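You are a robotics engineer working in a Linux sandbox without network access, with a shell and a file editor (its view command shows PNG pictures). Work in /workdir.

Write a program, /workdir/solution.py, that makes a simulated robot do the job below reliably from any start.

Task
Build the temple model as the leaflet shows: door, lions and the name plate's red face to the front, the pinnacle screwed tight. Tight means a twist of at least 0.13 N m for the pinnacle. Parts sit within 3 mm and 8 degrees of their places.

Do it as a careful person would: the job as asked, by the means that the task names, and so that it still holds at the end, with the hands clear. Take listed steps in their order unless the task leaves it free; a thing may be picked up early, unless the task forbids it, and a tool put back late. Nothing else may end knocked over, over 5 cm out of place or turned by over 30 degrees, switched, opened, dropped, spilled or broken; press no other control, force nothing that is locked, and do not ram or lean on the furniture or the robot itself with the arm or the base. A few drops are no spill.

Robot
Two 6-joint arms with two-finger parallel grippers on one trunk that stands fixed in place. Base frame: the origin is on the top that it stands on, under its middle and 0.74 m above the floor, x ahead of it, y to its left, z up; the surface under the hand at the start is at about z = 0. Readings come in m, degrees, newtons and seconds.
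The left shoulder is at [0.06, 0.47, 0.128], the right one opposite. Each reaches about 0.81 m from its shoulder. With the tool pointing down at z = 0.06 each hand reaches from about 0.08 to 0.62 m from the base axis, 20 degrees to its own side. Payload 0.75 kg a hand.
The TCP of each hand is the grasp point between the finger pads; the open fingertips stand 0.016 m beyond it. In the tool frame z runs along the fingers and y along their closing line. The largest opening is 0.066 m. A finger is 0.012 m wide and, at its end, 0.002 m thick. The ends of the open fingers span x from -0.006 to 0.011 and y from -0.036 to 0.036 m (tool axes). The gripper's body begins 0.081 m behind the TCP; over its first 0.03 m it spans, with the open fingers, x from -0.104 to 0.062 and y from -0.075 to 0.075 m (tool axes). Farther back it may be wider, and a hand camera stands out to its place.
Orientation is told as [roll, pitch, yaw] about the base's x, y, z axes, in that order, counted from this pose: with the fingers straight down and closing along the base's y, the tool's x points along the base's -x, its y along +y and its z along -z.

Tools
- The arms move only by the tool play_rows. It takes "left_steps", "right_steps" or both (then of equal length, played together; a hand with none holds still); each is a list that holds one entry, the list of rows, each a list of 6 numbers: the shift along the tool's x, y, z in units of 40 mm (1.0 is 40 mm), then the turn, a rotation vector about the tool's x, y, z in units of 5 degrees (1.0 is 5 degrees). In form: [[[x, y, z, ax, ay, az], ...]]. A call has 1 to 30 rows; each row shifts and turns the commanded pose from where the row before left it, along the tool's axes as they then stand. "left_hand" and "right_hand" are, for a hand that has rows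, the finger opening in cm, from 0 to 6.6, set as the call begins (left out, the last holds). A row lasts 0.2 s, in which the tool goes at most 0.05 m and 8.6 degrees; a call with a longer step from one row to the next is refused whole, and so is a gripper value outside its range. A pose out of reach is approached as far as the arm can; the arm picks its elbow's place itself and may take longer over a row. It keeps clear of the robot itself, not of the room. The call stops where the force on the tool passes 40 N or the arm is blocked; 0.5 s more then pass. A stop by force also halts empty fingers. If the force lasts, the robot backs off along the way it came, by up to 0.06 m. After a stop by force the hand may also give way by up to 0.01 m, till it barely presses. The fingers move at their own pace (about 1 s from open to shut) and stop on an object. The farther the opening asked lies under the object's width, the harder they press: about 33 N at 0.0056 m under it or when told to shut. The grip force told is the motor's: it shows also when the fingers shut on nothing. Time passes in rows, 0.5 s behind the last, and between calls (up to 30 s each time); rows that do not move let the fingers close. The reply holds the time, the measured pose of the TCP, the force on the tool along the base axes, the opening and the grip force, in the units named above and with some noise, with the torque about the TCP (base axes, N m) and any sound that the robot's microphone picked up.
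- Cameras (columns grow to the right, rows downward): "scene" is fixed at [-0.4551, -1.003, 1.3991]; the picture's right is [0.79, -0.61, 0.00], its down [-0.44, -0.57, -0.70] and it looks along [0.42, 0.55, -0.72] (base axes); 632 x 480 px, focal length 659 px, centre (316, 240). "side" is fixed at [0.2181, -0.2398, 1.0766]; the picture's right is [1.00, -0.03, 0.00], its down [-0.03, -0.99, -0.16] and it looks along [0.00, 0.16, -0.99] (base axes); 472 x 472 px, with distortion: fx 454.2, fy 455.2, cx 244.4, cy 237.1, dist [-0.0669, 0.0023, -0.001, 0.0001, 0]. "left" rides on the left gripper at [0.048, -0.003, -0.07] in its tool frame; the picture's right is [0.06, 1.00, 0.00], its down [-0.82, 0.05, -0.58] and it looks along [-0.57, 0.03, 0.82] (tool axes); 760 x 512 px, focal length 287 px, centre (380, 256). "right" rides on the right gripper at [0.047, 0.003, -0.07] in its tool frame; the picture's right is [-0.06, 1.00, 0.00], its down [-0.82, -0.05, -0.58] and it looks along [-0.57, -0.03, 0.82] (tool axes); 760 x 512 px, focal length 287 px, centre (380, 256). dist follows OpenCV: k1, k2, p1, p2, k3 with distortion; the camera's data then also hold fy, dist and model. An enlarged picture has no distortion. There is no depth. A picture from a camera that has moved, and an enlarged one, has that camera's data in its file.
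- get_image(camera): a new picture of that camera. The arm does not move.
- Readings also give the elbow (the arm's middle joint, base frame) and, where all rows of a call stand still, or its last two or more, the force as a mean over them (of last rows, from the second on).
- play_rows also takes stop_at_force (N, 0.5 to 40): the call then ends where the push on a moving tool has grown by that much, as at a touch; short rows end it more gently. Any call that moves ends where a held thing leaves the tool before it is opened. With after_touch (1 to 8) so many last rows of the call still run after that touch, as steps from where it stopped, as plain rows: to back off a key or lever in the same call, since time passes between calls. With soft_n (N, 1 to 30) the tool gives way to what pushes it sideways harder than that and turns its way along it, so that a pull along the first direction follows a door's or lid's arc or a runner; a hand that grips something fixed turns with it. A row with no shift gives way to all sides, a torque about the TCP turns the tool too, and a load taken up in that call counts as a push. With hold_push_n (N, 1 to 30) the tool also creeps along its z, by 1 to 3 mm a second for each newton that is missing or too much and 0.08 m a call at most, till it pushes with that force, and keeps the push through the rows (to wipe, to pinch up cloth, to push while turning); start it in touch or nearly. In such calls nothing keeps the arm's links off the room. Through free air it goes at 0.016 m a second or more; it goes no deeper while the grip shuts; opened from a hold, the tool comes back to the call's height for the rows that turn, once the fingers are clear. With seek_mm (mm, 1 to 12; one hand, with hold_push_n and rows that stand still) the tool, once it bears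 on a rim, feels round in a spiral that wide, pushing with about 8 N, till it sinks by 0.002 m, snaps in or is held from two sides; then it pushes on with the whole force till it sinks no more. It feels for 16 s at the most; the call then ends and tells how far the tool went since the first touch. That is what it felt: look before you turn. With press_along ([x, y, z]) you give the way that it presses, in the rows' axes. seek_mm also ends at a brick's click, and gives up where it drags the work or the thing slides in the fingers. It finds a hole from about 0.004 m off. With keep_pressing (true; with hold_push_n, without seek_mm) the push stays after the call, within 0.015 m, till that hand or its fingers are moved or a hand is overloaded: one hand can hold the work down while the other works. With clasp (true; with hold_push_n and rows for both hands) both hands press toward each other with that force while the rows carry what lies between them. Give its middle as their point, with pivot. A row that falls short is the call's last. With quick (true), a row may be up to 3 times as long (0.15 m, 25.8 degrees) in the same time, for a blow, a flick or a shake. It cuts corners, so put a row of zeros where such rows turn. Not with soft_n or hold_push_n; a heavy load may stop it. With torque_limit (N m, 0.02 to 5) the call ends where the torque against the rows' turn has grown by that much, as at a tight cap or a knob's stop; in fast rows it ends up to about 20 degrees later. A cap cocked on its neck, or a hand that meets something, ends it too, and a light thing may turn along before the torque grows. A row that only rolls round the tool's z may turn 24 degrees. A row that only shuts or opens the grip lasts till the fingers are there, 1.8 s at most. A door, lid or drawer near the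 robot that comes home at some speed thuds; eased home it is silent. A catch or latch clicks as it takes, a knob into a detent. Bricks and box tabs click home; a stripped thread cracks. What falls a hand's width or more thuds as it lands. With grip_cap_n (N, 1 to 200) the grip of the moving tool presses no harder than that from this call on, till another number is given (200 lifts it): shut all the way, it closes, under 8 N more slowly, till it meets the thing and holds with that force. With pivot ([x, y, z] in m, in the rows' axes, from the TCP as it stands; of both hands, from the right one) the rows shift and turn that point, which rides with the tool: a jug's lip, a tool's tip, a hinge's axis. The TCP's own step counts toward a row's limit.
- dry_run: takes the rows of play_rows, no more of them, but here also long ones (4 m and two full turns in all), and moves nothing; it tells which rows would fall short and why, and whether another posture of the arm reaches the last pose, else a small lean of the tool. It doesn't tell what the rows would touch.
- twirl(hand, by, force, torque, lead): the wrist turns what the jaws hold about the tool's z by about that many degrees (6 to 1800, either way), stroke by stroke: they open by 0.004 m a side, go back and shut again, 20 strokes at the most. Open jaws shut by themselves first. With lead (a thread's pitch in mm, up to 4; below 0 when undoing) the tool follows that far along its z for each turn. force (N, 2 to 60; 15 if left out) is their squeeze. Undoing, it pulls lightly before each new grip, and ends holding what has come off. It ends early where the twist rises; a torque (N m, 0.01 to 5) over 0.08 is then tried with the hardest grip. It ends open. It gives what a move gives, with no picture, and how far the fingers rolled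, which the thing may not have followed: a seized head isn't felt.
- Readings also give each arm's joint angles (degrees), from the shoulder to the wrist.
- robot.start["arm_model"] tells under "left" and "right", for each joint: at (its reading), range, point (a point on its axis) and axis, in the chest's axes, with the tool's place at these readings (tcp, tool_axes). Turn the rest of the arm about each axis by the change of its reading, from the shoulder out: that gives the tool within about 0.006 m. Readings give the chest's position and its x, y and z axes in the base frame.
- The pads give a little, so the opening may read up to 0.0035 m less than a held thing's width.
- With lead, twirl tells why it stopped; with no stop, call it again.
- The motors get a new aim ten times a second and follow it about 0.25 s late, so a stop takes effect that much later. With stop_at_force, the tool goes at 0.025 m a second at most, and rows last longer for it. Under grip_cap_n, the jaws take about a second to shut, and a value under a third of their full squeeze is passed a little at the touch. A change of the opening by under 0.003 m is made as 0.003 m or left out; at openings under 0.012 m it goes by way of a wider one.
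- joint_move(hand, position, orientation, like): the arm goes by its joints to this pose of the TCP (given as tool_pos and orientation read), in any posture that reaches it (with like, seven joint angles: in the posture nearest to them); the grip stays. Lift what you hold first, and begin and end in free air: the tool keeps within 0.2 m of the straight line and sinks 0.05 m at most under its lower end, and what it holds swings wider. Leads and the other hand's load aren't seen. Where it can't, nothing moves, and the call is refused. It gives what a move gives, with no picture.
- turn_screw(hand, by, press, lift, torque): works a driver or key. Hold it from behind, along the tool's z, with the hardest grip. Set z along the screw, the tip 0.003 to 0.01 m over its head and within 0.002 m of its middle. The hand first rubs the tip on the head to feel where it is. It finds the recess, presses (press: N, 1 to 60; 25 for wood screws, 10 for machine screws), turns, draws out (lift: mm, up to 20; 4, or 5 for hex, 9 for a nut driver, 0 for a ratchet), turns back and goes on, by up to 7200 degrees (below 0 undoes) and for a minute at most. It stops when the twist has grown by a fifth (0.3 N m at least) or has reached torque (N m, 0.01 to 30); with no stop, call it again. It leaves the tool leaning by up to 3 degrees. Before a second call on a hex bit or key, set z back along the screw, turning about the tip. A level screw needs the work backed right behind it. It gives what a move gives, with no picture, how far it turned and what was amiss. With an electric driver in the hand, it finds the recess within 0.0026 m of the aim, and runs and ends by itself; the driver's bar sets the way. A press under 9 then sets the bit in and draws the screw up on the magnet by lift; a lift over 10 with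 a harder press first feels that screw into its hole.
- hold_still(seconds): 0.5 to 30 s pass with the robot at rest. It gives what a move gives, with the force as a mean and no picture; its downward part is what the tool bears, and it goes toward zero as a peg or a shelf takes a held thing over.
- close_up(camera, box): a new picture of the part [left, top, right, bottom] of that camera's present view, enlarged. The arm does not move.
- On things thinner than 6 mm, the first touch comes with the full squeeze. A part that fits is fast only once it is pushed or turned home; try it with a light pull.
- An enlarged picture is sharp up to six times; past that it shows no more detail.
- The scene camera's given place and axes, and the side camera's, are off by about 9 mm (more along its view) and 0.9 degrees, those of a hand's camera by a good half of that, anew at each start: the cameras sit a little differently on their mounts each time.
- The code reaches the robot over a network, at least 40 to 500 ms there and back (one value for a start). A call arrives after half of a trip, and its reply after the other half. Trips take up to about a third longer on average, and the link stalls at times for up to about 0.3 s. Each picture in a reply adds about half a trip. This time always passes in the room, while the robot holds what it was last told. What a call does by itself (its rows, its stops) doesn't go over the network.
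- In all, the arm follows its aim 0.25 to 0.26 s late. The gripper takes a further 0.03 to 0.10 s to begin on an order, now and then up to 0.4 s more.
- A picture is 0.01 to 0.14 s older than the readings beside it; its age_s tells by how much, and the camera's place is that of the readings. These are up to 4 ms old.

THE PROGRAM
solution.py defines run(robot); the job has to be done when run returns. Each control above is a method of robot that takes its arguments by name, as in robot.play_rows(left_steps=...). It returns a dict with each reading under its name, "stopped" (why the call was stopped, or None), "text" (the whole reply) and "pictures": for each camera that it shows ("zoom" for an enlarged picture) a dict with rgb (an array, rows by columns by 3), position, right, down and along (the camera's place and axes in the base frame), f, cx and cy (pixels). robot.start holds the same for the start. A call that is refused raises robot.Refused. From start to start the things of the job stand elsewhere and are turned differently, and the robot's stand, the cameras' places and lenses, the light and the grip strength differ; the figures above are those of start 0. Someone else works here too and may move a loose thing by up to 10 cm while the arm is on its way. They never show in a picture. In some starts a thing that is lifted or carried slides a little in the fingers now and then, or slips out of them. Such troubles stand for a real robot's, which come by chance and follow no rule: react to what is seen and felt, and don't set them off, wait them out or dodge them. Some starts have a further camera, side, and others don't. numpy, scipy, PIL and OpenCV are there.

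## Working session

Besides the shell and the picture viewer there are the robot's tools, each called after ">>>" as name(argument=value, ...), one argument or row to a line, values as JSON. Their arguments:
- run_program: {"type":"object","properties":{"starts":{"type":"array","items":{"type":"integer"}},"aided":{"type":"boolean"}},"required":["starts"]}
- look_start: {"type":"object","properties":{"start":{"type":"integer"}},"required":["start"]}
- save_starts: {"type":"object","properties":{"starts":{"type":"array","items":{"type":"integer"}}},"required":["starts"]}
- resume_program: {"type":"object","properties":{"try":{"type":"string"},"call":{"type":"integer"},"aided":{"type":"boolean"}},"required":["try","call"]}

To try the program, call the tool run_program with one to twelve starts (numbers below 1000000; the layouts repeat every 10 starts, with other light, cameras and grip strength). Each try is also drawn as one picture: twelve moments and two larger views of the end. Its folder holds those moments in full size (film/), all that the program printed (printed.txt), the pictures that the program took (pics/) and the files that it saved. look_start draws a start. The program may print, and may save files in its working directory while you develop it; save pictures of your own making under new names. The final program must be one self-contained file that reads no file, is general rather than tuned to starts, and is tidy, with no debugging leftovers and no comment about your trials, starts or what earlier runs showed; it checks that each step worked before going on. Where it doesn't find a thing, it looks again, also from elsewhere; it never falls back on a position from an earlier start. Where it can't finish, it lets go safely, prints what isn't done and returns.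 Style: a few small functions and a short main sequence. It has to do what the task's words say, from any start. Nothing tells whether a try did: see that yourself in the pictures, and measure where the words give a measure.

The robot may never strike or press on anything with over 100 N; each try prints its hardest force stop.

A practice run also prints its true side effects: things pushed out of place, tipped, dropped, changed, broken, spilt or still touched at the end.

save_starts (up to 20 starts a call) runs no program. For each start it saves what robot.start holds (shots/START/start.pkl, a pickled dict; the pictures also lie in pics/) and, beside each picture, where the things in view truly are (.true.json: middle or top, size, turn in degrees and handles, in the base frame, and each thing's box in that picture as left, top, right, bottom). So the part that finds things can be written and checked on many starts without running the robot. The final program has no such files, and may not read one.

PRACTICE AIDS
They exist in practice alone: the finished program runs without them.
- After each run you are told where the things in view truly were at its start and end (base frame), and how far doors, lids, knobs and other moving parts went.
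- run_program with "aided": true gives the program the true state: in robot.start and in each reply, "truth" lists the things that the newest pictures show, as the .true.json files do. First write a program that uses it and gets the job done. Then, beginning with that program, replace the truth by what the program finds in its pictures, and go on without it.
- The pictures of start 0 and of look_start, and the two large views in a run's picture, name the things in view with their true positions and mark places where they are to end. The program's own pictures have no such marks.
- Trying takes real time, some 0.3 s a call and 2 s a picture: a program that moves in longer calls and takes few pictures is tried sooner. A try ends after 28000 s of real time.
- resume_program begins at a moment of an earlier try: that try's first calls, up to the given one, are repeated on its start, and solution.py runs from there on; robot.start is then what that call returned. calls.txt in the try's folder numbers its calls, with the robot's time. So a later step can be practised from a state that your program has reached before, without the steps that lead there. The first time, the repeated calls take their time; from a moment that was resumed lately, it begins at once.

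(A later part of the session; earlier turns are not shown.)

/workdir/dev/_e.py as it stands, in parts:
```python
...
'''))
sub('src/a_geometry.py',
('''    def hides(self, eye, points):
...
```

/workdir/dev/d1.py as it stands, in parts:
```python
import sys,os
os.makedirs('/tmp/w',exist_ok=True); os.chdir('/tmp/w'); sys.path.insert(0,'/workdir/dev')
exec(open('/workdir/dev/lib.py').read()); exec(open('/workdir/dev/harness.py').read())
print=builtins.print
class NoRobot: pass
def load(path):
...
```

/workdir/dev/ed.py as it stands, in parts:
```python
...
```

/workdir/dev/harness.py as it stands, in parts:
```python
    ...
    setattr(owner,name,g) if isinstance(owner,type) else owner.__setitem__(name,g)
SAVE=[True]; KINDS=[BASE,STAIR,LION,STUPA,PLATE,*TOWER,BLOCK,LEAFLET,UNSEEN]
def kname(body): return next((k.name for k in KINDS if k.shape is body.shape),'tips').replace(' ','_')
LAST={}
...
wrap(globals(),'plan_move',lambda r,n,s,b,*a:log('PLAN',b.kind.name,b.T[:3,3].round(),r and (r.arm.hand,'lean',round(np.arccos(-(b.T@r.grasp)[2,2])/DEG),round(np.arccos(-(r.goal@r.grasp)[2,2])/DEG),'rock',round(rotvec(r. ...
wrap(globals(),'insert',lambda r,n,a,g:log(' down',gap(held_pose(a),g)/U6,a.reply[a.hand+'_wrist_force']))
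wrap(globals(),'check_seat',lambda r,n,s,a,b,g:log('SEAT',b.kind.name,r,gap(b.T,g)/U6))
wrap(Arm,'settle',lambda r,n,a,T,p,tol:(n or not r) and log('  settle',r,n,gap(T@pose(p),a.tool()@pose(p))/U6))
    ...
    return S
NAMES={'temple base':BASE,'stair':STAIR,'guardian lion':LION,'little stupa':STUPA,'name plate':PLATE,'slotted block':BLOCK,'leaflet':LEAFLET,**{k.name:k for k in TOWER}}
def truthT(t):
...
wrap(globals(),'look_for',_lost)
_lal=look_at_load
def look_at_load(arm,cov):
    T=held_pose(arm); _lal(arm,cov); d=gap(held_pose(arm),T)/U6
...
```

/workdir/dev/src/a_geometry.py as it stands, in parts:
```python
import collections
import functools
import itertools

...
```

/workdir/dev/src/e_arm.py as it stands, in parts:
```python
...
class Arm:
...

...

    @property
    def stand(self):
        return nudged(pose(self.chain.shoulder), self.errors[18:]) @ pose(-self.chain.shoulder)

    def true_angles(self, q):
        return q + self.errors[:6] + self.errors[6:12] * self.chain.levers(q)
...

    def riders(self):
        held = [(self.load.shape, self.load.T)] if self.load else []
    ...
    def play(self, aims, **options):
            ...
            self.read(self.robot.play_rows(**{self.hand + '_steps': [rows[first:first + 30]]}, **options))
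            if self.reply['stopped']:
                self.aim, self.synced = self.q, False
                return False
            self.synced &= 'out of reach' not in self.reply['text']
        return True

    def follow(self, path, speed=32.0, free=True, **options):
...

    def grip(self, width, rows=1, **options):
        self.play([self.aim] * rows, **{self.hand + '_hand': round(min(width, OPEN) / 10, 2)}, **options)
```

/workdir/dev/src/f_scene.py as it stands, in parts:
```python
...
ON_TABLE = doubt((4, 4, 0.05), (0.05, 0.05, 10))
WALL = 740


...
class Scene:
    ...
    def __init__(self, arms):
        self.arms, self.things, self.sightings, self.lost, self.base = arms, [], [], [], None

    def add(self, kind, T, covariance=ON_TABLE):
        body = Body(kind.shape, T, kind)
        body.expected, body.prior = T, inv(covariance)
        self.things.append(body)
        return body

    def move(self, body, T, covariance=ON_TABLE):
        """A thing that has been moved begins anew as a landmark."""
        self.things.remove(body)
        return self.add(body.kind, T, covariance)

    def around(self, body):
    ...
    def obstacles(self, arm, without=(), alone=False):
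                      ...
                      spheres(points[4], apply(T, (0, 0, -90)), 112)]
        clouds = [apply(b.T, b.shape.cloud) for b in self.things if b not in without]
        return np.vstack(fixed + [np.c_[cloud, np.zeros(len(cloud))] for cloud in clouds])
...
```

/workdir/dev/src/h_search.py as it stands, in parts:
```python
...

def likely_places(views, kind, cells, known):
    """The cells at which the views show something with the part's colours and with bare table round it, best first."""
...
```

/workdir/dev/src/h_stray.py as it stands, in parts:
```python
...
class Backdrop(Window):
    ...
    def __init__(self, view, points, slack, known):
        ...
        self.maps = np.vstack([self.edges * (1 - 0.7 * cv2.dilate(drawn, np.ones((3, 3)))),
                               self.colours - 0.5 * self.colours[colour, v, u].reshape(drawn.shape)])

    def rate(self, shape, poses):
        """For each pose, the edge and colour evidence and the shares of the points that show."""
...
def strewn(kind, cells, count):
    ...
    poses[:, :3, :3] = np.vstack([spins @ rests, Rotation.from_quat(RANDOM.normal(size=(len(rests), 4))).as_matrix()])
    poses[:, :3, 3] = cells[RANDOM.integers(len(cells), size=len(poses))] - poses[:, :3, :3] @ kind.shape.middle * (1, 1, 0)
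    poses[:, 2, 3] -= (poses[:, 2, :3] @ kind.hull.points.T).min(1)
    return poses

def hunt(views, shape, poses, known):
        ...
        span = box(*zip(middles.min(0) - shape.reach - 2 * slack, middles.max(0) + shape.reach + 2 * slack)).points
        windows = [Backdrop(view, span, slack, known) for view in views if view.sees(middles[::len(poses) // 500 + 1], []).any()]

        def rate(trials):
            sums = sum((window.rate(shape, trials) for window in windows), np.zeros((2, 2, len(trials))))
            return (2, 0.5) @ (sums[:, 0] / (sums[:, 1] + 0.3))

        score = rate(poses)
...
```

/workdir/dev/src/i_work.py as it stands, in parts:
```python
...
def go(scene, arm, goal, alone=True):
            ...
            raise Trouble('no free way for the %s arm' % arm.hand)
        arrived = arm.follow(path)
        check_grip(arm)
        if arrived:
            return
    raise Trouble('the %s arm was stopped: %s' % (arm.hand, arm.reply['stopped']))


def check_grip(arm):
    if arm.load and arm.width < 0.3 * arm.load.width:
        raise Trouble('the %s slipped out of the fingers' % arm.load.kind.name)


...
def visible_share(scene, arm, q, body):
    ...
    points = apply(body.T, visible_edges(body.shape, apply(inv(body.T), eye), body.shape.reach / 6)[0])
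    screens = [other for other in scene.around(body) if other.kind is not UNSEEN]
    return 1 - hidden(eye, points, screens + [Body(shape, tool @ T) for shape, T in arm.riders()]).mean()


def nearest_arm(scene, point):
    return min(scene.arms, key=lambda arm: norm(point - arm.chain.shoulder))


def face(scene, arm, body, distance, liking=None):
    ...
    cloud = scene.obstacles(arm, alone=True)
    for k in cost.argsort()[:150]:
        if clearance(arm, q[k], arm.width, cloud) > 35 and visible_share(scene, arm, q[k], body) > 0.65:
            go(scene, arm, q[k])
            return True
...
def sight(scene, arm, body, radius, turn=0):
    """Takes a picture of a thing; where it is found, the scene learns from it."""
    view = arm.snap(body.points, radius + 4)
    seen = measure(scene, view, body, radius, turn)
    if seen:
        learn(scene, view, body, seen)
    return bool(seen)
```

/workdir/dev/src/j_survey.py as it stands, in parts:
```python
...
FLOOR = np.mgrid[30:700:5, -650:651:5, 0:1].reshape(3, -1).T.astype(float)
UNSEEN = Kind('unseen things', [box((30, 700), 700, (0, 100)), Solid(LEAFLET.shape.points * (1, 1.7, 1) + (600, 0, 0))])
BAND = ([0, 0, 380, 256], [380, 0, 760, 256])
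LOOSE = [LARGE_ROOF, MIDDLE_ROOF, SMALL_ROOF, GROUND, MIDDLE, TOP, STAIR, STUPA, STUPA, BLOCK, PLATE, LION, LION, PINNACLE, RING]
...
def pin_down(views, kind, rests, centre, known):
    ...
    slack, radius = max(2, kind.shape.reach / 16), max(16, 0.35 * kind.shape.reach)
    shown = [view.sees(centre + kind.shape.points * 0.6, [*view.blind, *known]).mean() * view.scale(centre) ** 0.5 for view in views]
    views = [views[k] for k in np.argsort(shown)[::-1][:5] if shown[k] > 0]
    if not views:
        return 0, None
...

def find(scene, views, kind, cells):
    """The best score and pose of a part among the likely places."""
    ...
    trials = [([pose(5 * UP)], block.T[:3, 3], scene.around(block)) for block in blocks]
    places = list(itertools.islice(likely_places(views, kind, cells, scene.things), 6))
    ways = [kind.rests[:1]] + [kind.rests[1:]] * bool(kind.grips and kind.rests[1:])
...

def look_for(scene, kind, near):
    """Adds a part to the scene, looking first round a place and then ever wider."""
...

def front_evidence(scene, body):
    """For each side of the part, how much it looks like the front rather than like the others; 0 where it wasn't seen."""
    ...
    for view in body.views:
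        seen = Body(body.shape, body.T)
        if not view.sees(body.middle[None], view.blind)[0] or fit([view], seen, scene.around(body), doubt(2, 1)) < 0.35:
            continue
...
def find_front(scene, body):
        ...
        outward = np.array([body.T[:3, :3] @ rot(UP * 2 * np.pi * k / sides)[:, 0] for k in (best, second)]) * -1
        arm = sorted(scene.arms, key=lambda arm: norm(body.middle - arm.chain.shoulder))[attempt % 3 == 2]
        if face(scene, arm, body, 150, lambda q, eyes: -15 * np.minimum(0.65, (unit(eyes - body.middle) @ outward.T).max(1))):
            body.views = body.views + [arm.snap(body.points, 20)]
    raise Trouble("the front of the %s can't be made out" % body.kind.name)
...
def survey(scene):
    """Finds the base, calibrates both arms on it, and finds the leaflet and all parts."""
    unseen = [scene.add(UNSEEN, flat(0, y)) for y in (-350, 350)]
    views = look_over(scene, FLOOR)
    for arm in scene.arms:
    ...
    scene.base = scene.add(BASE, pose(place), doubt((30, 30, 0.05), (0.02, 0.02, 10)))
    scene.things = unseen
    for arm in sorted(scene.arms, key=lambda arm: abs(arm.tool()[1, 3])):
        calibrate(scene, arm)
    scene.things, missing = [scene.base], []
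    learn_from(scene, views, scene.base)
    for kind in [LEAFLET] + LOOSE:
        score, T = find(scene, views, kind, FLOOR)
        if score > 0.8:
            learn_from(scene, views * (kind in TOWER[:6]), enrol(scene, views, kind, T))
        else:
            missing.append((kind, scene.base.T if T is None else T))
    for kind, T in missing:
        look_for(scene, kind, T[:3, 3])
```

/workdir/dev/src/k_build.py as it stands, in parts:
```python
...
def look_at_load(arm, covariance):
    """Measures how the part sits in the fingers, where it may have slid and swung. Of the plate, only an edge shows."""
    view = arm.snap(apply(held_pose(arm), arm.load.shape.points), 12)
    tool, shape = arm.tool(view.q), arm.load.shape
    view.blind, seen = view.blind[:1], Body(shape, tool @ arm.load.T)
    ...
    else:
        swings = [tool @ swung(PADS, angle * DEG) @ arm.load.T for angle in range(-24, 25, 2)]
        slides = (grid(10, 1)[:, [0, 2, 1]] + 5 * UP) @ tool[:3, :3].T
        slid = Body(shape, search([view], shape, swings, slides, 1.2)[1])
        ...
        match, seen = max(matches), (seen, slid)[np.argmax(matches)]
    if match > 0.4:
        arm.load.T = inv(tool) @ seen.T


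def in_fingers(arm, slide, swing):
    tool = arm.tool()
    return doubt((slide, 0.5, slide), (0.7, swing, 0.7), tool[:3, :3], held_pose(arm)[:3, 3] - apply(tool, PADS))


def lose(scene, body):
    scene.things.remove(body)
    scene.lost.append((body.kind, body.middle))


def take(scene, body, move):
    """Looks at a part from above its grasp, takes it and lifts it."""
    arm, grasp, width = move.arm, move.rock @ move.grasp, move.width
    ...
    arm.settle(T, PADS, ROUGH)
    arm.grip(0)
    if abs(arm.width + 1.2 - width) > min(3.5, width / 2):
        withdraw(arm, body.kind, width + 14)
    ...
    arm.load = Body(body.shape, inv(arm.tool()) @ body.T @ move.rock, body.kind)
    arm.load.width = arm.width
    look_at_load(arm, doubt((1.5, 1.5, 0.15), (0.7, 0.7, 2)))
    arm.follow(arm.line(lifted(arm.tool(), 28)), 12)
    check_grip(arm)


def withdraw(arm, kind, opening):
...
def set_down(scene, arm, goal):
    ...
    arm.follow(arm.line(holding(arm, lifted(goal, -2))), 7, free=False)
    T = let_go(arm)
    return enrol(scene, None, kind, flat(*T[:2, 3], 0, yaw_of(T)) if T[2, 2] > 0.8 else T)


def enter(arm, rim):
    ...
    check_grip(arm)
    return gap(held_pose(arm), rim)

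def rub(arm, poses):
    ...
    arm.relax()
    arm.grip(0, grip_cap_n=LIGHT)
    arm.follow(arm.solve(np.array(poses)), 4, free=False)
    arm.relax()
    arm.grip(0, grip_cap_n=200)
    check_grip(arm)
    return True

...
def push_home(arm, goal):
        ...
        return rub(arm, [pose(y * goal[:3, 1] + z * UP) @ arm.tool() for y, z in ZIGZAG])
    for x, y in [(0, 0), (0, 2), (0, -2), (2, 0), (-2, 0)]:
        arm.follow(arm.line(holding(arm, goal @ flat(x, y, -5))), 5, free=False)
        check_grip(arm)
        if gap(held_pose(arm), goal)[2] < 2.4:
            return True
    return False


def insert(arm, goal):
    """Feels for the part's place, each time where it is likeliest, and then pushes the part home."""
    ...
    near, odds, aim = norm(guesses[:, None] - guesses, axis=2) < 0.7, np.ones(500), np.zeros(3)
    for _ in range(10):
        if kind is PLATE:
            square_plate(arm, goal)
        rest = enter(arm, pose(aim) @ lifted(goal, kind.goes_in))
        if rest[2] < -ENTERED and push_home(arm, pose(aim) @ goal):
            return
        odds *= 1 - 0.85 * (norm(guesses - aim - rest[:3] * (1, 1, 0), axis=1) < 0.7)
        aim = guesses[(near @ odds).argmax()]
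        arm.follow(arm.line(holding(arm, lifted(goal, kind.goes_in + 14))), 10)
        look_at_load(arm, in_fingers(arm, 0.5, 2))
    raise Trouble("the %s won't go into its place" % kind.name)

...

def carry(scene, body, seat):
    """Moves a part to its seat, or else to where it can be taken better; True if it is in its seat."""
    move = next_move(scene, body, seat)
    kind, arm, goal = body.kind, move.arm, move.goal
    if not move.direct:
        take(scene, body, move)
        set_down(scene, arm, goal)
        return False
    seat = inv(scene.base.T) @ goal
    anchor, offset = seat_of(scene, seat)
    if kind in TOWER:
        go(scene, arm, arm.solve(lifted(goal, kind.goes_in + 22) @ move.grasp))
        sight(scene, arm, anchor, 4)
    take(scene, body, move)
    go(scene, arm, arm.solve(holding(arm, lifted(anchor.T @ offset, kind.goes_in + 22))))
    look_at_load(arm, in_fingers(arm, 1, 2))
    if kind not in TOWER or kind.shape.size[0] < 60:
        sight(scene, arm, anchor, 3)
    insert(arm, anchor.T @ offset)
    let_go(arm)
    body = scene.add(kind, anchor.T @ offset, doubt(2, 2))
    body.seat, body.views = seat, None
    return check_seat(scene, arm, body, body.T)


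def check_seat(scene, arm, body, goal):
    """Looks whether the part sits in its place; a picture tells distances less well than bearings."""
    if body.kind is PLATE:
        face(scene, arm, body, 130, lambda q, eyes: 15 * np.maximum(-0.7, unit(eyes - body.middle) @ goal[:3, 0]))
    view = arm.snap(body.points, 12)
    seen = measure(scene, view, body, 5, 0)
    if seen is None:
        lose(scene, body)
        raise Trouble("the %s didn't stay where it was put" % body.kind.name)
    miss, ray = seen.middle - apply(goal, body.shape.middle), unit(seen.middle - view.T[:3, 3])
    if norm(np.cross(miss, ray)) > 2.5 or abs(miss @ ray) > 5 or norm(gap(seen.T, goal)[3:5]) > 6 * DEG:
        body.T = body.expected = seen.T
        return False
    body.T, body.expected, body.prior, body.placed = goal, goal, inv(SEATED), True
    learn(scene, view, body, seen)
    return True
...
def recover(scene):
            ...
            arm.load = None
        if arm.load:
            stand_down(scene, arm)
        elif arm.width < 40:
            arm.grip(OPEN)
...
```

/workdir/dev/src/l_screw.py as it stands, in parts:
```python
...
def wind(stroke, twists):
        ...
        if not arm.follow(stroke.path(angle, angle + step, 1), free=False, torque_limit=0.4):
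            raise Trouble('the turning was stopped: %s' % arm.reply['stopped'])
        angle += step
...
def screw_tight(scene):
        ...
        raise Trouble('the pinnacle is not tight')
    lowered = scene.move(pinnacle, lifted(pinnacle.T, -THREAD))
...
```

View /workdir/dev/m.png

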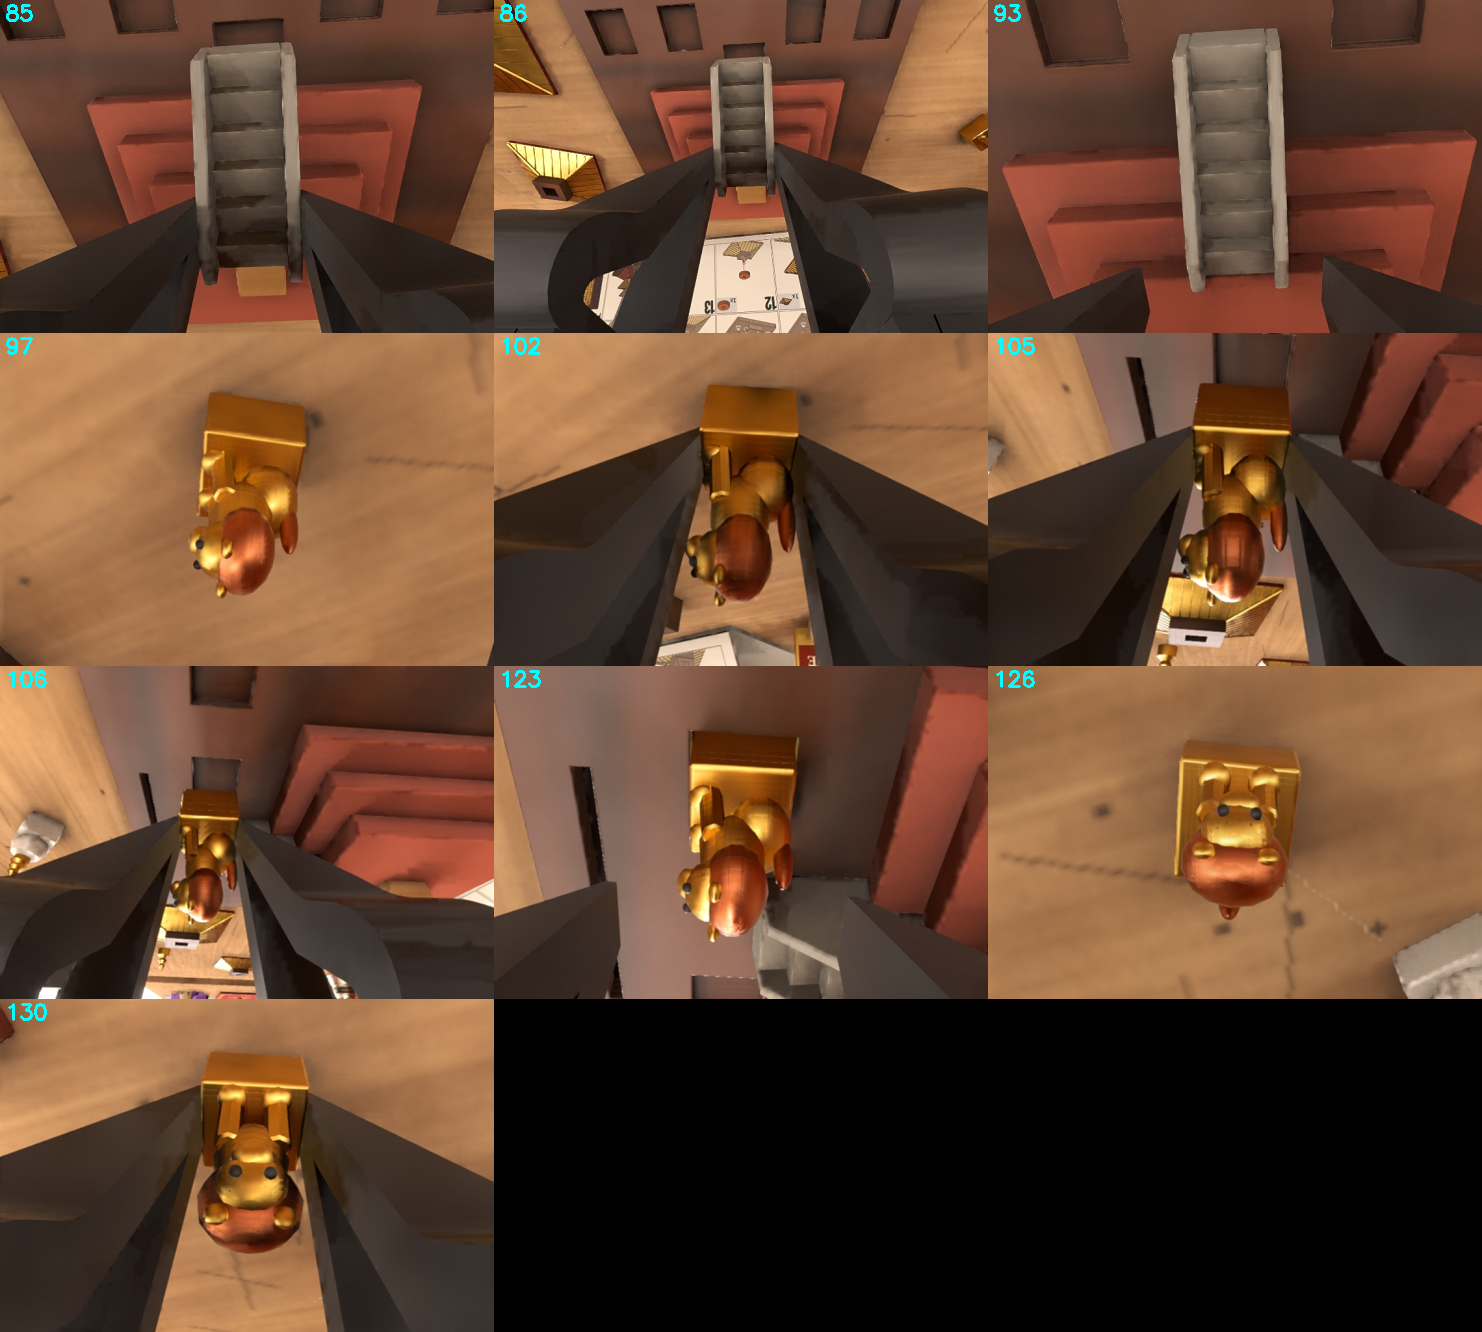

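```bash
cd /workdir && python - <<'E'
import glob,re,collections,numpy as np
G=collections.defaultdict(list)
for f in glob.glob('/workdir/runs/01[789]*/log.txt')+glob.glob('/workdir/runs/020*/log.txt'):
    L=open(f).read().split('\n')
    for a,b in zip(L,L[1:]):
        m=re.search(r'measure (\S+) \[(.*)\]',a)
        if m and 'SEAT' in b: G[m[1]].append([float(x) for x in m[2].split()])
for k,v in G.items():
    v=np.array(v); print(k,len(v),'xy',np.percentile(np.hypot(v[:,0],v[:,1]),[50,90,100]).round(1),'z',np.percentile(v[:,2],[0,10,50,90,100]).round(1),'tilt',np.percentile(np.hypot(v[:,3],v[:,4]),[50,90,100]).round(1))
print(np.array(G['stair']))
E
```

```text
stair 15 xy [0.5 1.  1.1] z [-0.5 -0.2  0.1  0.6  0.6] tilt [0.5 0.8 1. ]
lion 30 xy [0.3 0.7 1.1] z [-0.6 -0.2  0.6  1.2  1.5] tilt [0.6 1.1 1.4]
stupa 30 xy [0.5 0.9 2.4] z [-0.3  0.8  1.7  2.3  2.3] tilt [0.6 0.8 1.2]
name_plate 16 xy [0.8 1.6 3.6] z [-1.8 -0.9 -0.   0.3  0.4] tilt [0.5 2.5 3. ]
ground_storey 14 xy [0.6 0.9 0.9] z [-1.  -0.7  0.2  0.6  1. ] tilt [0.2 0.7 0.8]
large_roof 14 xy [0.4 0.9 1.1] z [-0.3  0.   0.6  1.1  1.3] tilt [0.2 0.6 0.6]
middle_storey 14 xy [0.6 0.9 1.2] z [-0.6 -0.3  0.3  0.7  1.2] tilt [0.3 0.8 1. ]
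middle_roof 13 xy [0.5 1.1 1.4] z [0.2 0.3 1.5 1.9 2. ] tilt [0.3 0.8 1.1]
top_storey 13 xy [0.7 1.9 2.2] z [-0.8 -0.7  0.1  1.2  1.4] tilt [0.2 0.8 1.4]
small_roof 13 xy [0.8 1.5 1.6] z [-1.2 -0.9 -0.3  0.6  0.7] tilt [0.3 1.1 1.1]
lotus_ring 13 xy [0.5 1.1 1.1] z [-0.5 -0.4 -0.2  0.4  0.6] tilt [0.5 1.1 1.9]
pinnacle 24 xy [0.7 1.7 2.2] z [-0.3  0.1  0.7  0.9  1.3] tilt [0.4 1.  1.3]
[[ 0.03  0.19  0.21  0.65 -0.33  0.29]
 [-0.08 -0.22 -0.53  0.35  0.42 -0.04]
 [-0.31  0.07 -0.11 -0.11 -0.23 -0.35]
 [-0.61  0.34 -0.21 -0.02  0.45  0.41]
 [-1.02 -0.44 -0.13  0.31  0.84  0.49]
 [ 0.22  0.63  0.61 -0.17  0.3   0.24]
 [ 0.77  0.31 -0.14  0.4  -0.43  0.43]
 [-0.21  0.09 -0.15  0.02 -0.08  0.18]
 [ 0.25 -0.24  0.39  0.21  0.41 -0.  ]
 [ 0.45  0.68  0.64  0.43  0.21  0.44]
 [-0.13  0.48  0.18  0.58 -0.23 -0.03]
 [-0.3  -0.4   0.1   0.08  0.49  0.29]
 [-0.78  0.73  0.11  0.65 -0.25  0.45]
 [-0.19  0.12  0.6   0.32  0.43 -0.27]
 [-0.51  0.05  0.07  0.83 -0.57  0.07]]
```

```bash
cd /workdir/dev && cat > /tmp/p1.py <<'E'
import sys; sys.path.insert(0,'/workdir/dev')
from ed import sub
sub('src/a_geometry.py',("import collections\n","import collections\nimport copy\n"))
sub('src/e_arm.py',
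("""            if self.reply['stopped']:
                self.aim, self.synced = self.q, False
                return False
            self.synced &= 'out of reach' not in self.reply['text']
        return True
""","""            stopped = self.reply['stopped']
            self.synced &= not stopped and 'out of reach' not in self.reply['text']
            if stopped:
                self.read(self.robot.hold_still(seconds=1))
                self.aim = self.q
            if self.emptied:
                raise Trouble('the %s slipped out of the fingers' % self.load.kind.name)
            if stopped:
                return False
        return True
"""),
("""    def riders(self):""","""    @property
    def emptied(self):
        return self.load and self.width < min(3, 0.3 * self.load.width)

    def riders(self):"""),
("""    def grip(self, width, rows=1, **options):
        self.play([self.aim] * rows, **{self.hand + '_hand': round(min(width, OPEN) / 10, 2)}, **options)""",
"""    def grip(self, width, force=200):
        self.play([self.aim], grip_cap_n=force, **{self.hand + '_hand': round(min(width, OPEN) / 10, 2)})"""))
sub('src/f_scene.py',
("WALL = 740\n","""ANYHOW = doubt((4, 4, 1), (4, 4, 10))
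WALL = 740
UNSEEN = Shape([box((30, 700), 700, (0, 100)), Solid(LEAFLET.shape.points * (1, 1.7, 1) + (600, 0, 0))])
"""),
("""[], [], [], None

    def add(self, kind, T, covariance=ON_TABLE):
        body = Body(kind.shape, T, kind)
        body.expected, body.prior = T, inv(covariance)
""","""[], [], [], None
        self.unseen = [Body(UNSEEN, flat(0, y)) for y in (-350, 350)]

    def add(self, kind, T, covariance=None, views=()):
        if covariance is None and T[2, 2] > 0.995 and abs(T[2, 3]) < 3:
            T = flat(*T[:2, 3], 0, yaw_of(T))
        body = Body(kind.shape, T, kind)
        body.views = list(views)
        self.move(body, T, covariance if covariance is not None else ON_TABLE if T[2, 2] > 0.999999 else ANYHOW)
"""),
("""    def move(self, body, T, covariance=ON_TABLE):
        \"\"\"A thing that has been moved begins anew as a landmark.\"\"\"
        self.things.remove(body)
        return self.add(body.kind, T, covariance)
""","""    def move(self, body, T, covariance):
        \"\"\"A thing that has been moved begins anew as a landmark; its sightings so far stay with a copy.\"\"\"
        former = copy.copy(body)
        for sighting in self.sightings:
            if sighting.landmark is body:
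                sighting.landmark = former
        body.T, body.expected, body.prior = T, T, inv(covariance)
"""),
("for b in self.things if b not in without]","for b in self.things + self.unseen if b not in without]"))
sub('src/h_stray.py',
("""    poses[:, :3, 3] = cells[RANDOM.integers(len(cells), size=len(poses))] - poses[:, :3, :3] @ kind.shape.middle * (1, 1, 0)
    poses[:, 2, 3] -= (poses[:, 2, :3] @ kind.hull.points.T).min(1)
""","""    lowest = kind.hull.points[(poses[:, 2, :3].astype(np.float32) @ kind.hull.points.T.astype(np.float32)).argmin(1)]
    foot, middle = np.einsum('nij,nj->ni', poses[:, :3, :3], lowest), poses[:, :3, :3] @ kind.shape.middle
    foot[:len(rests), :2] = middle[:len(rests), :2]
    poses[:, :3, 3] = cells[RANDOM.integers(len(cells), size=len(poses))] - foot
"""),
("""                               self.colours - 0.5 * self.colours[colour, v, u].reshape(drawn.shape)])
""","""                               self.colours - 0.5 * self.colours[colour, v, u].reshape(drawn.shape)])
        del self.edges, self.colours
"""),
("""        windows = [Backdrop(view, span, slack, known) for view in views if view.sees(middles[::len(poses) // 500 + 1], []).any()]
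""","""        windows = [Backdrop(view, span, slack, known) for view in clearest(views, middles[::len(poses) // 300 + 1], known, 10)]
"""),
("""            return (2, 0.5) @ (sums[:, 0] / (sums[:, 1] + 0.3))
""","""            edges, colours = sums[:, 0] / (sums[:, 1] + 0.3)
            return 2 * edges + 0.5 * colours + 2 * np.minimum(0, colours - 0.2)
"""))
sub('src/h_search.py',
("def likely_places(",'''def clearest(views, points, known, count):
    """The few views that show most of these points, and largest."""
    shown = [view.sees(points, [*view.blind, *known]).mean() * view.scale(points.mean(0)) ** 0.5 for view in views]
    return [views[k] for k in np.argsort(shown)[::-1][:count] if shown[k] > 0]


def likely_places('''))
sub('src/i_work.py',
("""        arrived = arm.follow(path)
        check_grip(arm)
        if arrived:
            return
    raise Trouble('the %s arm was stopped: %s' % (arm.hand, arm.reply['stopped']))


def check_grip(arm):
    if arm.load and arm.width < 0.3 * arm.load.width:
        raise Trouble('the %s slipped out of the fingers' % arm.load.kind.name)
""","""        if arm.follow(path):
            return
    raise Trouble('the %s arm is held up on its way' % arm.hand)
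"""),
("""    screens = [other for other in scene.around(body) if other.kind is not UNSEEN]
    return 1 - hidden(eye, points, screens + [Body""","""    return 1 - hidden(eye, points, scene.around(body) + [Body"""),
("""def nearest_arm(scene, point):
    return min(scene.arms, key=lambda arm: norm(point - arm.chain.shoulder))
""","""def by_nearness(scene, point):
    return sorted(scene.arms, key=lambda arm: norm(point - arm.chain.shoulder) + norm(point - arm.tool()[:3, 3]))
"""),
("""    for k in cost.argsort()[:150]:
        if clearance(arm, q[k], arm.width, cloud) > 35 and visible_share(scene, arm, q[k], body) > 0.65:
""","""    for share, k in itertools.product((0.65, 0.35), cost.argsort()[:150]):
        if clearance(arm, q[k], arm.width, cloud) > 35 and visible_share(scene, arm, q[k], body) > share:
"""),
('''    """Takes a picture of a thing; where it is found, the scene learns from it."""
    view = arm.snap(body.points, radius + 4)
    seen = measure(scene, view, body, radius, turn)
    if seen:
        learn(scene, view, body, seen)
    return bool(seen)
''','''    """Takes a picture of a thing and learns from it, if it is there. If the base has moved, so has all that is on it."""
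    view = arm.snap(body.points, min(radius + 4, 16))
    seen = measure(scene, view, body, radius, turn)
    if seen is None:
        return False
    shift = flat(*seen.middle[:2], 0, yaw_of(seen.T @ inv(body.T))) @ pose(-body.middle * (1, 1, 0))
    if norm(apply(shift, body.points) - body.points, axis=1).max() > 2.2:
        for thing in [body] + [thing for thing in scene.things if thing.placed and body is scene.base]:
            scene.move(thing, shift @ thing.T, inv(thing.prior) + doubt((3, 3, 0), (0, 0, 2)))
    learn(scene, view, body, seen)
    return True
'''))
s=open('/workdir/dev/src/j_survey.py').read()
a=s.index('def look_for('); b=s.index('def front_evidence(')
s=s[:a]+'''def ledges(scene, near, radius):
    """The places round a point on which a part may lie: the table and the upward faces of things."""
    cells = [FLOOR]
    for body in scene.things:
        rows = body.shape.faces
        cells.append(apply(body.T, rows[(rows[:, 3:6] @ body.T[2, :3] > 0.7) & (spread(len(rows)) < rows[:, 6] / 25), :3]))
    cells = np.vstack(cells)
    cells = cells[norm(cells[:, :2] - near[:2], axis=1).argsort()[:int(radius ** 2 / 7)]]
    return cells[np.max([body.shape.depth(apply(inv(body.T), cells + UP)) for body in scene.things], axis=0) < 0]


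def inspect(scene, kind, T):
    """Looks closely and from two sides at where a part may be; if it is there, it is added to the scene."""
    guess, views = scene.add(kind, T), []

    def novelty(_, eyes):
        return sum(12 * np.maximum(0.55, unit(eyes - guess.middle) @ unit(view.T[:3, 3] - guess.middle)) for view in views)

    try:
        for arm in np.repeat(by_nearness(scene, guess.middle), 2):
            if len(views) < 2 and face(scene, arm, guess, 105 + kind.shape.reach, novelty):
                views.append(arm.snap(guess.points, 28))
    finally:
        scene.things.remove(guess)
    poses = [stirred(np.tile(T, (15000, 1, 1)), kind.shape, 4, 0.25), strewn(kind, ledges(scene, guess.middle, 30), 30000)]
    score, guess.T = hunt(views, kind.shape, np.vstack(poses), scene.things)
    if score > 0.6 and score + fit(views, guess, scene.things, doubt(1.5, 3, lever=guess.T[:3, 3] - guess.middle), 1.5) > 1.3:
        return scene.add(kind, guess.T, views=views)
    return None


def look_for(scene, kind, near):
    """Adds a part to the scene, looking first round a place and then ever wider."""
    decoys = []
    for radius in (130, 260, 2000):
        cells = FLOOR[norm(FLOOR[:, :2] - near[:2], axis=1).argsort()[:radius ** 2 // 8]]
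        views = look_over(scene, cells)
        places = [(place, 40) for place in itertools.islice(likely_places(views, kind, cells, scene.things), radius // 200 + 3)]
        for place, reach in [(near, 130)] + places + [(near, 70)]:
            score, T = hunt(views, kind.shape, strewn(kind, ledges(scene, place, reach), 750 * reach), scene.things + decoys)
            if score > 0.72:
                body = inspect(scene, kind, T)
                if body:
                    return body
                decoys.append(Body(kind.shape, T))
    raise Trouble('the %s is nowhere to be seen' % kind.name)


'''+s[b:]
open('/workdir/dev/src/j_survey.py','w').write(s)
sub('src/j_survey.py',
("UNSEEN = Kind('unseen things', [box((30, 700), 700, (0, 100)), Solid(LEAFLET.shape.points * (1, 1.7, 1) + (600, 0, 0))])\n",""),
("""    shown = [view.sees(centre + kind.shape.points * 0.6, [*view.blind, *known]).mean() * view.scale(centre) ** 0.5 for view in views]
    views = [views[k] for k in np.argsort(shown)[::-1][:5] if shown[k] > 0]
""","""    views = clearest(views, centre + kind.shape.points * 0.6, known, 5)
"""),
("def find(scene, views, kind, cells):","def find(scene, views, kind):"),
("likely_places(views, kind, cells, scene.things), 6)","likely_places(views, kind, FLOOR, scene.things), 6)"),
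("""            scene.things.remove(body)
            return enrol(scene, None, body.kind, T)
""","""            body.views = []
            return scene.move(body, T, inv(body.prior))
"""),
("arm = sorted(scene.arms, key=lambda arm: norm(body.middle - arm.chain.shoulder))[attempt % 3 == 2]","arm = by_nearness(scene, body.middle)[attempt % 3 == 2]"),
("body.views = body.views + [arm.snap(body.points, 20)]","body.views.append(arm.snap(body.points, 20))"),
("    unseen = [scene.add(UNSEEN, flat(0, y)) for y in (-350, 350)]\n",""),
("    scene.things = unseen\n",""),
("""    scene.things, missing = [scene.base], []
    learn_from(scene, views, scene.base)
    for kind in [LEAFLET] + LOOSE:
        score, T = find(scene, views, kind, FLOOR)
        if score > 0.8:
            learn_from(scene, views * (kind in TOWER[:6]), enrol(scene, views, kind, T))
        else:
            missing.append((kind, scene.base.T if T is None else T))
    for kind, T in missing:
        look_for(scene, kind, T[:3, 3])""","""    learn_from(scene, views, scene.base)
    for kind in [LEAFLET] + LOOSE:
        score, T = find(scene, views, kind)
        if score < 0.8 and not kind.grips:
            views += look_over(scene, FLOOR)
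            score, T = find(scene, views, kind)
        if score >= 0.8:
            learn_from(scene, views * (kind in TOWER[:6]), scene.add(kind, T, views=views))
        elif kind is LEAFLET:
            raise Trouble('the leaflet is nowhere to be seen')
        elif kind.grips:
            scene.lost.append((kind, (scene.base.T if T is None else T)[:3, 3]))
    scene.unseen = []
    find_lost(scene)"""),
("def front_evidence(",'''def find_lost(scene):
    while scene.lost:
        look_for(scene, *scene.lost[0])
        del scene.lost[0]


def find_again(scene, body):
    """Inspects a part that isn't as it was thought to be; what isn't there any more is noted as lost."""
    scene.things.remove(body)
    scene.lost.append((body.kind, body.middle))
    found = inspect(scene, body.kind, body.T)
    if found is None:
        raise Trouble('the %s is not where it was' % body.kind.name)
    scene.lost.pop()
    return found


def front_evidence('''))
sub('src/k_build.py',
("""    view = arm.snap(apply(held_pose(arm), arm.load.shape.points), 12)
""","""    points = apply(held_pose(arm), arm.load.shape.points)
    view = arm.snap(np.vstack([points, points - 12 * UP]), 12)
"""),
("for angle in range(-24, 25, 2)]","for angle in range(-35, 36, 2)]"),
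("slides = (grid(10, 1)[:, [0, 2, 1]] + 5 * UP) @ tool[:3, :3].T","slides = grid(15, 1)[:, [0, 2, 1]] @ tool[:3, :3].T - 10 * UP"),
("""    if match > 0.4:
        arm.load.T = inv(tool) @ seen.T
""","""    if match > 0.4:
        arm.load.T = inv(tool) @ seen.T


def check_hold(arm):
    \"\"\"Looks at the held part, which has to be taken anew if the pads are far from where they took it.\"\"\"
    look_at_load(arm, in_fingers(arm, 1, 2))
    slip = gap(arm.load.T @ inv(arm.load.taken) @ pose(PADS), pose(PADS))
    if norm(slip[:3]) > 7 or norm(slip[3:]) > 12 * DEG or abs(arm.width - arm.load.width) > 1.2:
        raise Trouble('the %s has slid in the fingers' % arm.load.kind.name)
"""),
("""def lose(scene, body):
    scene.things.remove(body)
    scene.lost.append((body.kind, body.middle))


""",""),
('''"""Looks at a part from above its grasp, takes it and lifts it."""''','''"""Looks at a part from above its grasp, takes it and lifts it; False if it wasn't as it was thought to be."""'''),
("""        lose(scene, body)
        raise Trouble('the %s is not where it was' % body.kind.name)
""","""        return False
"""),
("""        lose(scene, body)
        raise Trouble('the fingers missed the %s' % body.kind.name)
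""","""        return False
"""),
("""    arm.load.width = arm.width
    look_at_load(arm, doubt((1.5, 1.5, 0.15), (0.7, 0.7, 2)))
    arm.follow(arm.line(lifted(arm.tool(), 28)), 12)
    check_grip(arm)
""","""    look_at_load(arm, doubt((1.5, 1.5, 0.15), (0.7, 0.7, 2)))
    arm.load.width, arm.load.taken = arm.width, arm.load.T
    arm.follow(arm.line(lifted(arm.tool(), 28)), 12)
    return True
"""),
("""    T = let_go(arm)
    return enrol(scene, None, kind, flat(*T[:2, 3], 0, yaw_of(T)) if T[2, 2] > 0.8 else T)
""","""    T = let_go(arm)
    scene.add(kind, flat(*T[:2, 3], 0, yaw_of(T)) if T[2, 2] > 0.8 else T)
"""),
("    check_grip(arm)\n    return gap(held_pose(arm), rim)","    return gap(held_pose(arm), rim)"),
("arm.grip(0, grip_cap_n=LIGHT)","arm.grip(0, LIGHT)"),
("    arm.grip(0, grip_cap_n=200)\n    check_grip(arm)\n","    arm.grip(0)\n"),
("""    for x, y in [(0, 0), (0, 2), (0, -2), (2, 0), (-2, 0)]:
        arm.follow(arm.line(holding(arm, goal @ flat(x, y, -5))), 5, free=False)
        check_grip(arm)
""","""    for x, y in [(1.2 * (arm.load.kind is STAIR), 0), (0, 2), (0, -2), (2, 0), (-2, 0)]:
        arm.follow(arm.line(holding(arm, goal @ flat(x, y, -5))), 5, free=False)
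"""),
("def insert(arm, goal):","def insert(scene, arm, anchor, offset):"),
("""    for _ in range(10):
        if kind is PLATE:
""","""    for _ in range(10):
        check_hold(arm)
        if kind.shape.size[0] < 60:
            sight(scene, arm, anchor, 10 if anchor is scene.base else 3)
        goal = anchor.T @ offset
        if kind is PLATE:
"""),
("""kind.goes_in + 14))), 10)
        look_at_load(arm, in_fingers(arm, 0.5, 2))
""","""kind.goes_in + 22))), 10)
"""))
s=open('/workdir/dev/src/k_build.py').read()
a=s.index('def carry(')
s=s[:a]+'''def carry(scene, body, seat):
    """Moves a part to its seat, or else to where it can be taken better; True if it is in its seat."""
    move = next_move(scene, body, seat)
    kind, arm, goal = body.kind, move.arm, move.goal
    seat = inv(scene.base.T) @ goal
    anchor, offset = seat_of(scene, seat)
    if move.direct and kind in TOWER and norm(gap(body.T, goal)[:2]) > 130:
        go(scene, arm, arm.solve(lifted(goal, kind.goes_in + 22) @ move.grasp))
        sight(scene, arm, anchor, 8)
    if not take(scene, body, move):
        find_again(scene, body)
        return False
    if not move.direct:
        set_down(scene, arm, goal)
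        return False
    go(scene, arm, arm.solve(holding(arm, lifted(anchor.T @ offset, kind.goes_in + 22))))
    insert(scene, arm, anchor, offset)
    let_go(arm)
    return check_seat(scene, arm, scene.add(kind, anchor.T @ offset, SEATED), seat)


def is_at(body, goal, ray):
    """Whether a part is at its goal; along the ray it is known less well. The plate may lean in its slot."""
    miss, tilt = body.middle - apply(goal, body.shape.middle), rotvec(goal[:3, :3].T @ body.T[:3, :3]) / DEG
    return norm(miss - 0.5 * ray * (ray @ miss)) < 2.5 and norm(tilt[:2] * (1, 0.4 if body.kind is PLATE else 1)) < 3


def check_seat(scene, arm, body, seat):
    """Looks whether the part sits in its place, and more closely if it doesn't seem to."""
    goal, view = body.T, arm.snap(body.points, 12)
    seen = body.kind is not PLATE and measure(scene, view, body, 5, 0)
    if seen and is_at(seen, goal, unit(seen.middle - view.T[:3, 3])):
        learn(scene, view, body, seen)
    else:
        body = find_again(scene, body)
        if not is_at(body, goal, 0 * UP):
            return False
        scene.move(body, goal, SEATED)
    body.seat, body.placed = seat, True
    return True


def stand_down(scene, arm):
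    """Stands the held part on a free place."""
    body = Body(arm.load.shape, held_pose(arm), arm.load.kind)
    moves = Moves(scene, body, table_poses(scene, body, np.eye(4)), 25)
    a, g = scene.arms.index(arm), norm(moves.grasps - inv(arm.load.T), axis=(1, 2)).argmin()
    while not moves.confirm(a, moves.cost[a, :, g].argmin(), g):
        pass
    set_down(scene, arm, moves.poses[moves.cost[a, :, g].argmin()])


def empty_hand(scene, arm):
    """Notes a part that has left the fingers as lost, and stands down one that hasn't."""
    if arm.emptied:
        scene.lost.append((arm.load.kind, held_pose(arm)[:3, 3]))
        arm.load = None
    if arm.load:
        stand_down(scene, arm)
    elif arm.width < 12:
        arm.grip(25)


def recover(scene):
    """After a mishap: empties the hands, looks whether the base has moved, and looks for what is lost."""
    for arm in scene.arms:
        empty_hand(scene, arm)
    arm = by_nearness(scene, scene.base.middle)[0]
    if face(scene, arm, scene.base, 210):
        sight(scene, arm, scene.base, 25, 9)
    find_lost(scene)


def put_in(scene, kind, seat):
    """Gets a part of this kind into the seat."""
    troubles = collections.Counter()
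    while max(troubles.values(), default=0) < 3:
        try:
            if troubles:
                recover(scene)
            for _ in range(5):
                loose = [body for body in scene.things if body.kind is kind and not body.placed]
                body = min(loose, key=lambda body: norm(body.middle - apply(scene.base.T, seat[:3, 3])))
                if kind in FRONTS and body.views:
                    find_front(scene, body)
                if carry(scene, body, seat):
                    return
            raise Trouble('the %s is still not in its place' % kind.name)
        except Trouble as trouble:
            print(trouble)
            troubles[str(trouble)] += 1
    raise Trouble('the %s is not in its place' % kind.name)
'''
open('/workdir/dev/src/k_build.py','w').write(s)
sub('src/c_vision.py',)
sub('src/i_work.py',("seen = Body(body.shape, body.T)\n    if refit","seen = Body(body.shape, body.T, body.kind)\n    if refit"))
sub('src/l_screw.py',
("raise Trouble('the turning was stopped: %s' % arm.reply['stopped'])","raise Trouble('the turning was stopped')"),
("""    lowered = scene.move(pinnacle, lifted(pinnacle.T, -THREAD))
    if not check_seat(scene, min(scene.arms, key=lambda arm: norm(arm.tool()[:3, 3] - lowered.middle)), lowered, lowered.T):
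""","""    scene.move(pinnacle, lifted(pinnacle.T, -THREAD), SEATED)
    if not check_seat(scene, min(scene.arms, key=lambda arm: norm(arm.tool()[:3, 3] - pinnacle.middle)), pinnacle, pinnacle.seat):
"""))
sub('src/m_main.py',("""            if arm.load:
                stand_down(scene, arm)
""","""            empty_hand(scene, arm)
"""))
E
python /tmp/p1.py && grep -n "check_grip\|enrol\|nearest_arm\|lose(\|UNSEEN\|\.views" src/*.py
```

```text
src/f_scene.py:8:UNSEEN = Shape([box((30, 700), 700, (0, 100)), Solid(LEAFLET.shape.points * (1, 1.7, 1) + (600, 0, 0))])
src/f_scene.py:51:        self.unseen = [Body(UNSEEN, flat(0, y)) for y in (-350, 350)]
src/f_scene.py:57:        body.views = list(views)
src/j_survey.py:154:    for view in body.views:
src/j_survey.py:175:            body.views = []
src/j_survey.py:180:            body.views.append(arm.snap(body.points, 20))
src/k_build.py:282:                if kind in FRONTS and body.views:
```

```bash
cd /workdir/dev && cat > /tmp/p2.py <<'E'
import sys; sys.path.insert(0,'/workdir/dev')
from ed import sub
sub('src/k_build.py',("""    miss, tilt = body.middle - apply(goal, body.shape.middle), rotvec(goal[:3, :3].T @ body.T[:3, :3]) / DEG
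    return norm(miss - 0.5 * ray * (ray @ miss)) < 2.5 and norm(tilt[:2] * (1, 0.4 if body.kind is PLATE else 1)) < 3
""","""    miss, tilt = body.middle - apply(goal, body.shape.middle), body.T[:3, 2] @ goal[:3, :2]
    return norm(miss - 0.5 * ray * (ray @ miss)) < 2.5 and norm(tilt * (0.4 if body.kind is PLATE else 1, 1)) < 3 * DEG
"""))
sub('harness.py',(",BLOCK,LEAFLET,UNSEEN]",",BLOCK,LEAFLET]"),
("wrap(globals(),'insert',lambda r,n,a,g:log(' down',gap(held_pose(a),g)/U6,a.reply[a.hand+'_wrist_force']))","wrap(globals(),'insert',lambda r,n,s,a,an,o:log(' down',gap(held_pose(a),an.T@o)/U6,a.reply[a.hand+'_wrist_force']))"),
("log('SEAT',b.kind.name,r,gap(b.T,g)/U6))","log('SEAT',b.kind.name,r,tru(*[k for k in NAMES if NAMES[k] is b.kind],robot=a.robot)))\nwrap(globals(),'is_at',lambda r,n,b,g,ray:log('  is_at',r,b.middle-apply(g,b.shape.middle),b.T[:3,2]@g[:3,:2]/DEG))\nwrap(Scene,'move',lambda r,n,s,b,T,c:sys._getframe(2).f_code.co_name=='sight' and log('  MOVED',b.kind.name,T[:3,3],yaw_of(T)/DEG))"),
("_lal=look_at_load\n","""def desc(kind,T): return apply(T,kind.shape.middle).round(1),round(yaw_of(T)/DEG),round(np.arccos(np.clip(T[2,2],-1,1))/DEG)
def _hunted(r,n,views,shape,poses,known):
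    kind=next(k for k in KINDS if k.shape is shape); who=sys._getframe(2).f_code.co_name; LAST['hunt']=views,r[1],known
    log('  hunt',who,kind.name,len(views),f'{r[0]:.2f}',*desc(kind,r[1]))
wrap(globals(),'hunt',_hunted)
wrap(globals(),'fit',lambda r,n,v,b,*a:sys._getframe(2).f_code.co_name=='inspect' and LAST.update(m=r,T=b.T))
def _insp(r,n,scene,kind,T):
    views,H,known=LAST['hunt']; H=LAST.pop('T',H); PIC[0]+=1
    log(' INSPECT',PIC[0],kind.name,bool(r),f"m={LAST.pop('m',0):.2f}",*desc(kind,H),'truth',tru(*[k for k in NAMES if NAMES[k] is kind],robot=scene.arms[0].robot))
    for i,v in enumerate(views): cv2.imwrite(f'fit_{PIC[0]:03d}_insp{i}.jpg',draw(v,[Body(kind.shape,H)],[b for b in known if b is not r],5)[...,::-1],[1,88])
wrap(globals(),'inspect',_insp)
_lal=look_at_load
"""))
E
python /tmp/p2.py; cat > plate_test.py <<'E'
import sys
sys.path.insert(0,'/workdir/dev')
exec(open('/workdir/dev/lib.py').read()); exec(open('/workdir/dev/harness.py').read())
ERR=[0]; _ins=insert
def insert(scene,arm,*a):
    arm.load.T=arm.load.taken=arm.load.T@flat(0,ERR[0]); return _ins(scene,arm,*a)
def run(robot):
    robot=Counted(robot)
    try:
        scene=Scene([Arm(robot,h) for h in('left','right')])
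        survey(scene); checkpoint(scene,'survey')
        kind,seat=STEPS[5]
        for e in (0,2,-2,3.5,-3.5):
            ERR[0]=e; log('ERR',e)
            put_in(scene,kind,seat); checkpoint(scene,f'step 5 {kind.name}')
            log('TRUTH',tru('name plate','temple base',robot=robot))
            b=next(b for b in scene.things if b.kind is PLATE); b.placed=False; b.views=[]
        log('DONE')
    except Exception:
        import traceback; log(traceback.format_exc()); checkpoint(scene,'failed')
    clear_hands(scene)
E
cp plate_test.py ../solution.py; python -c "exec(open('d1.py').read())"
```

```text
(no output)
```

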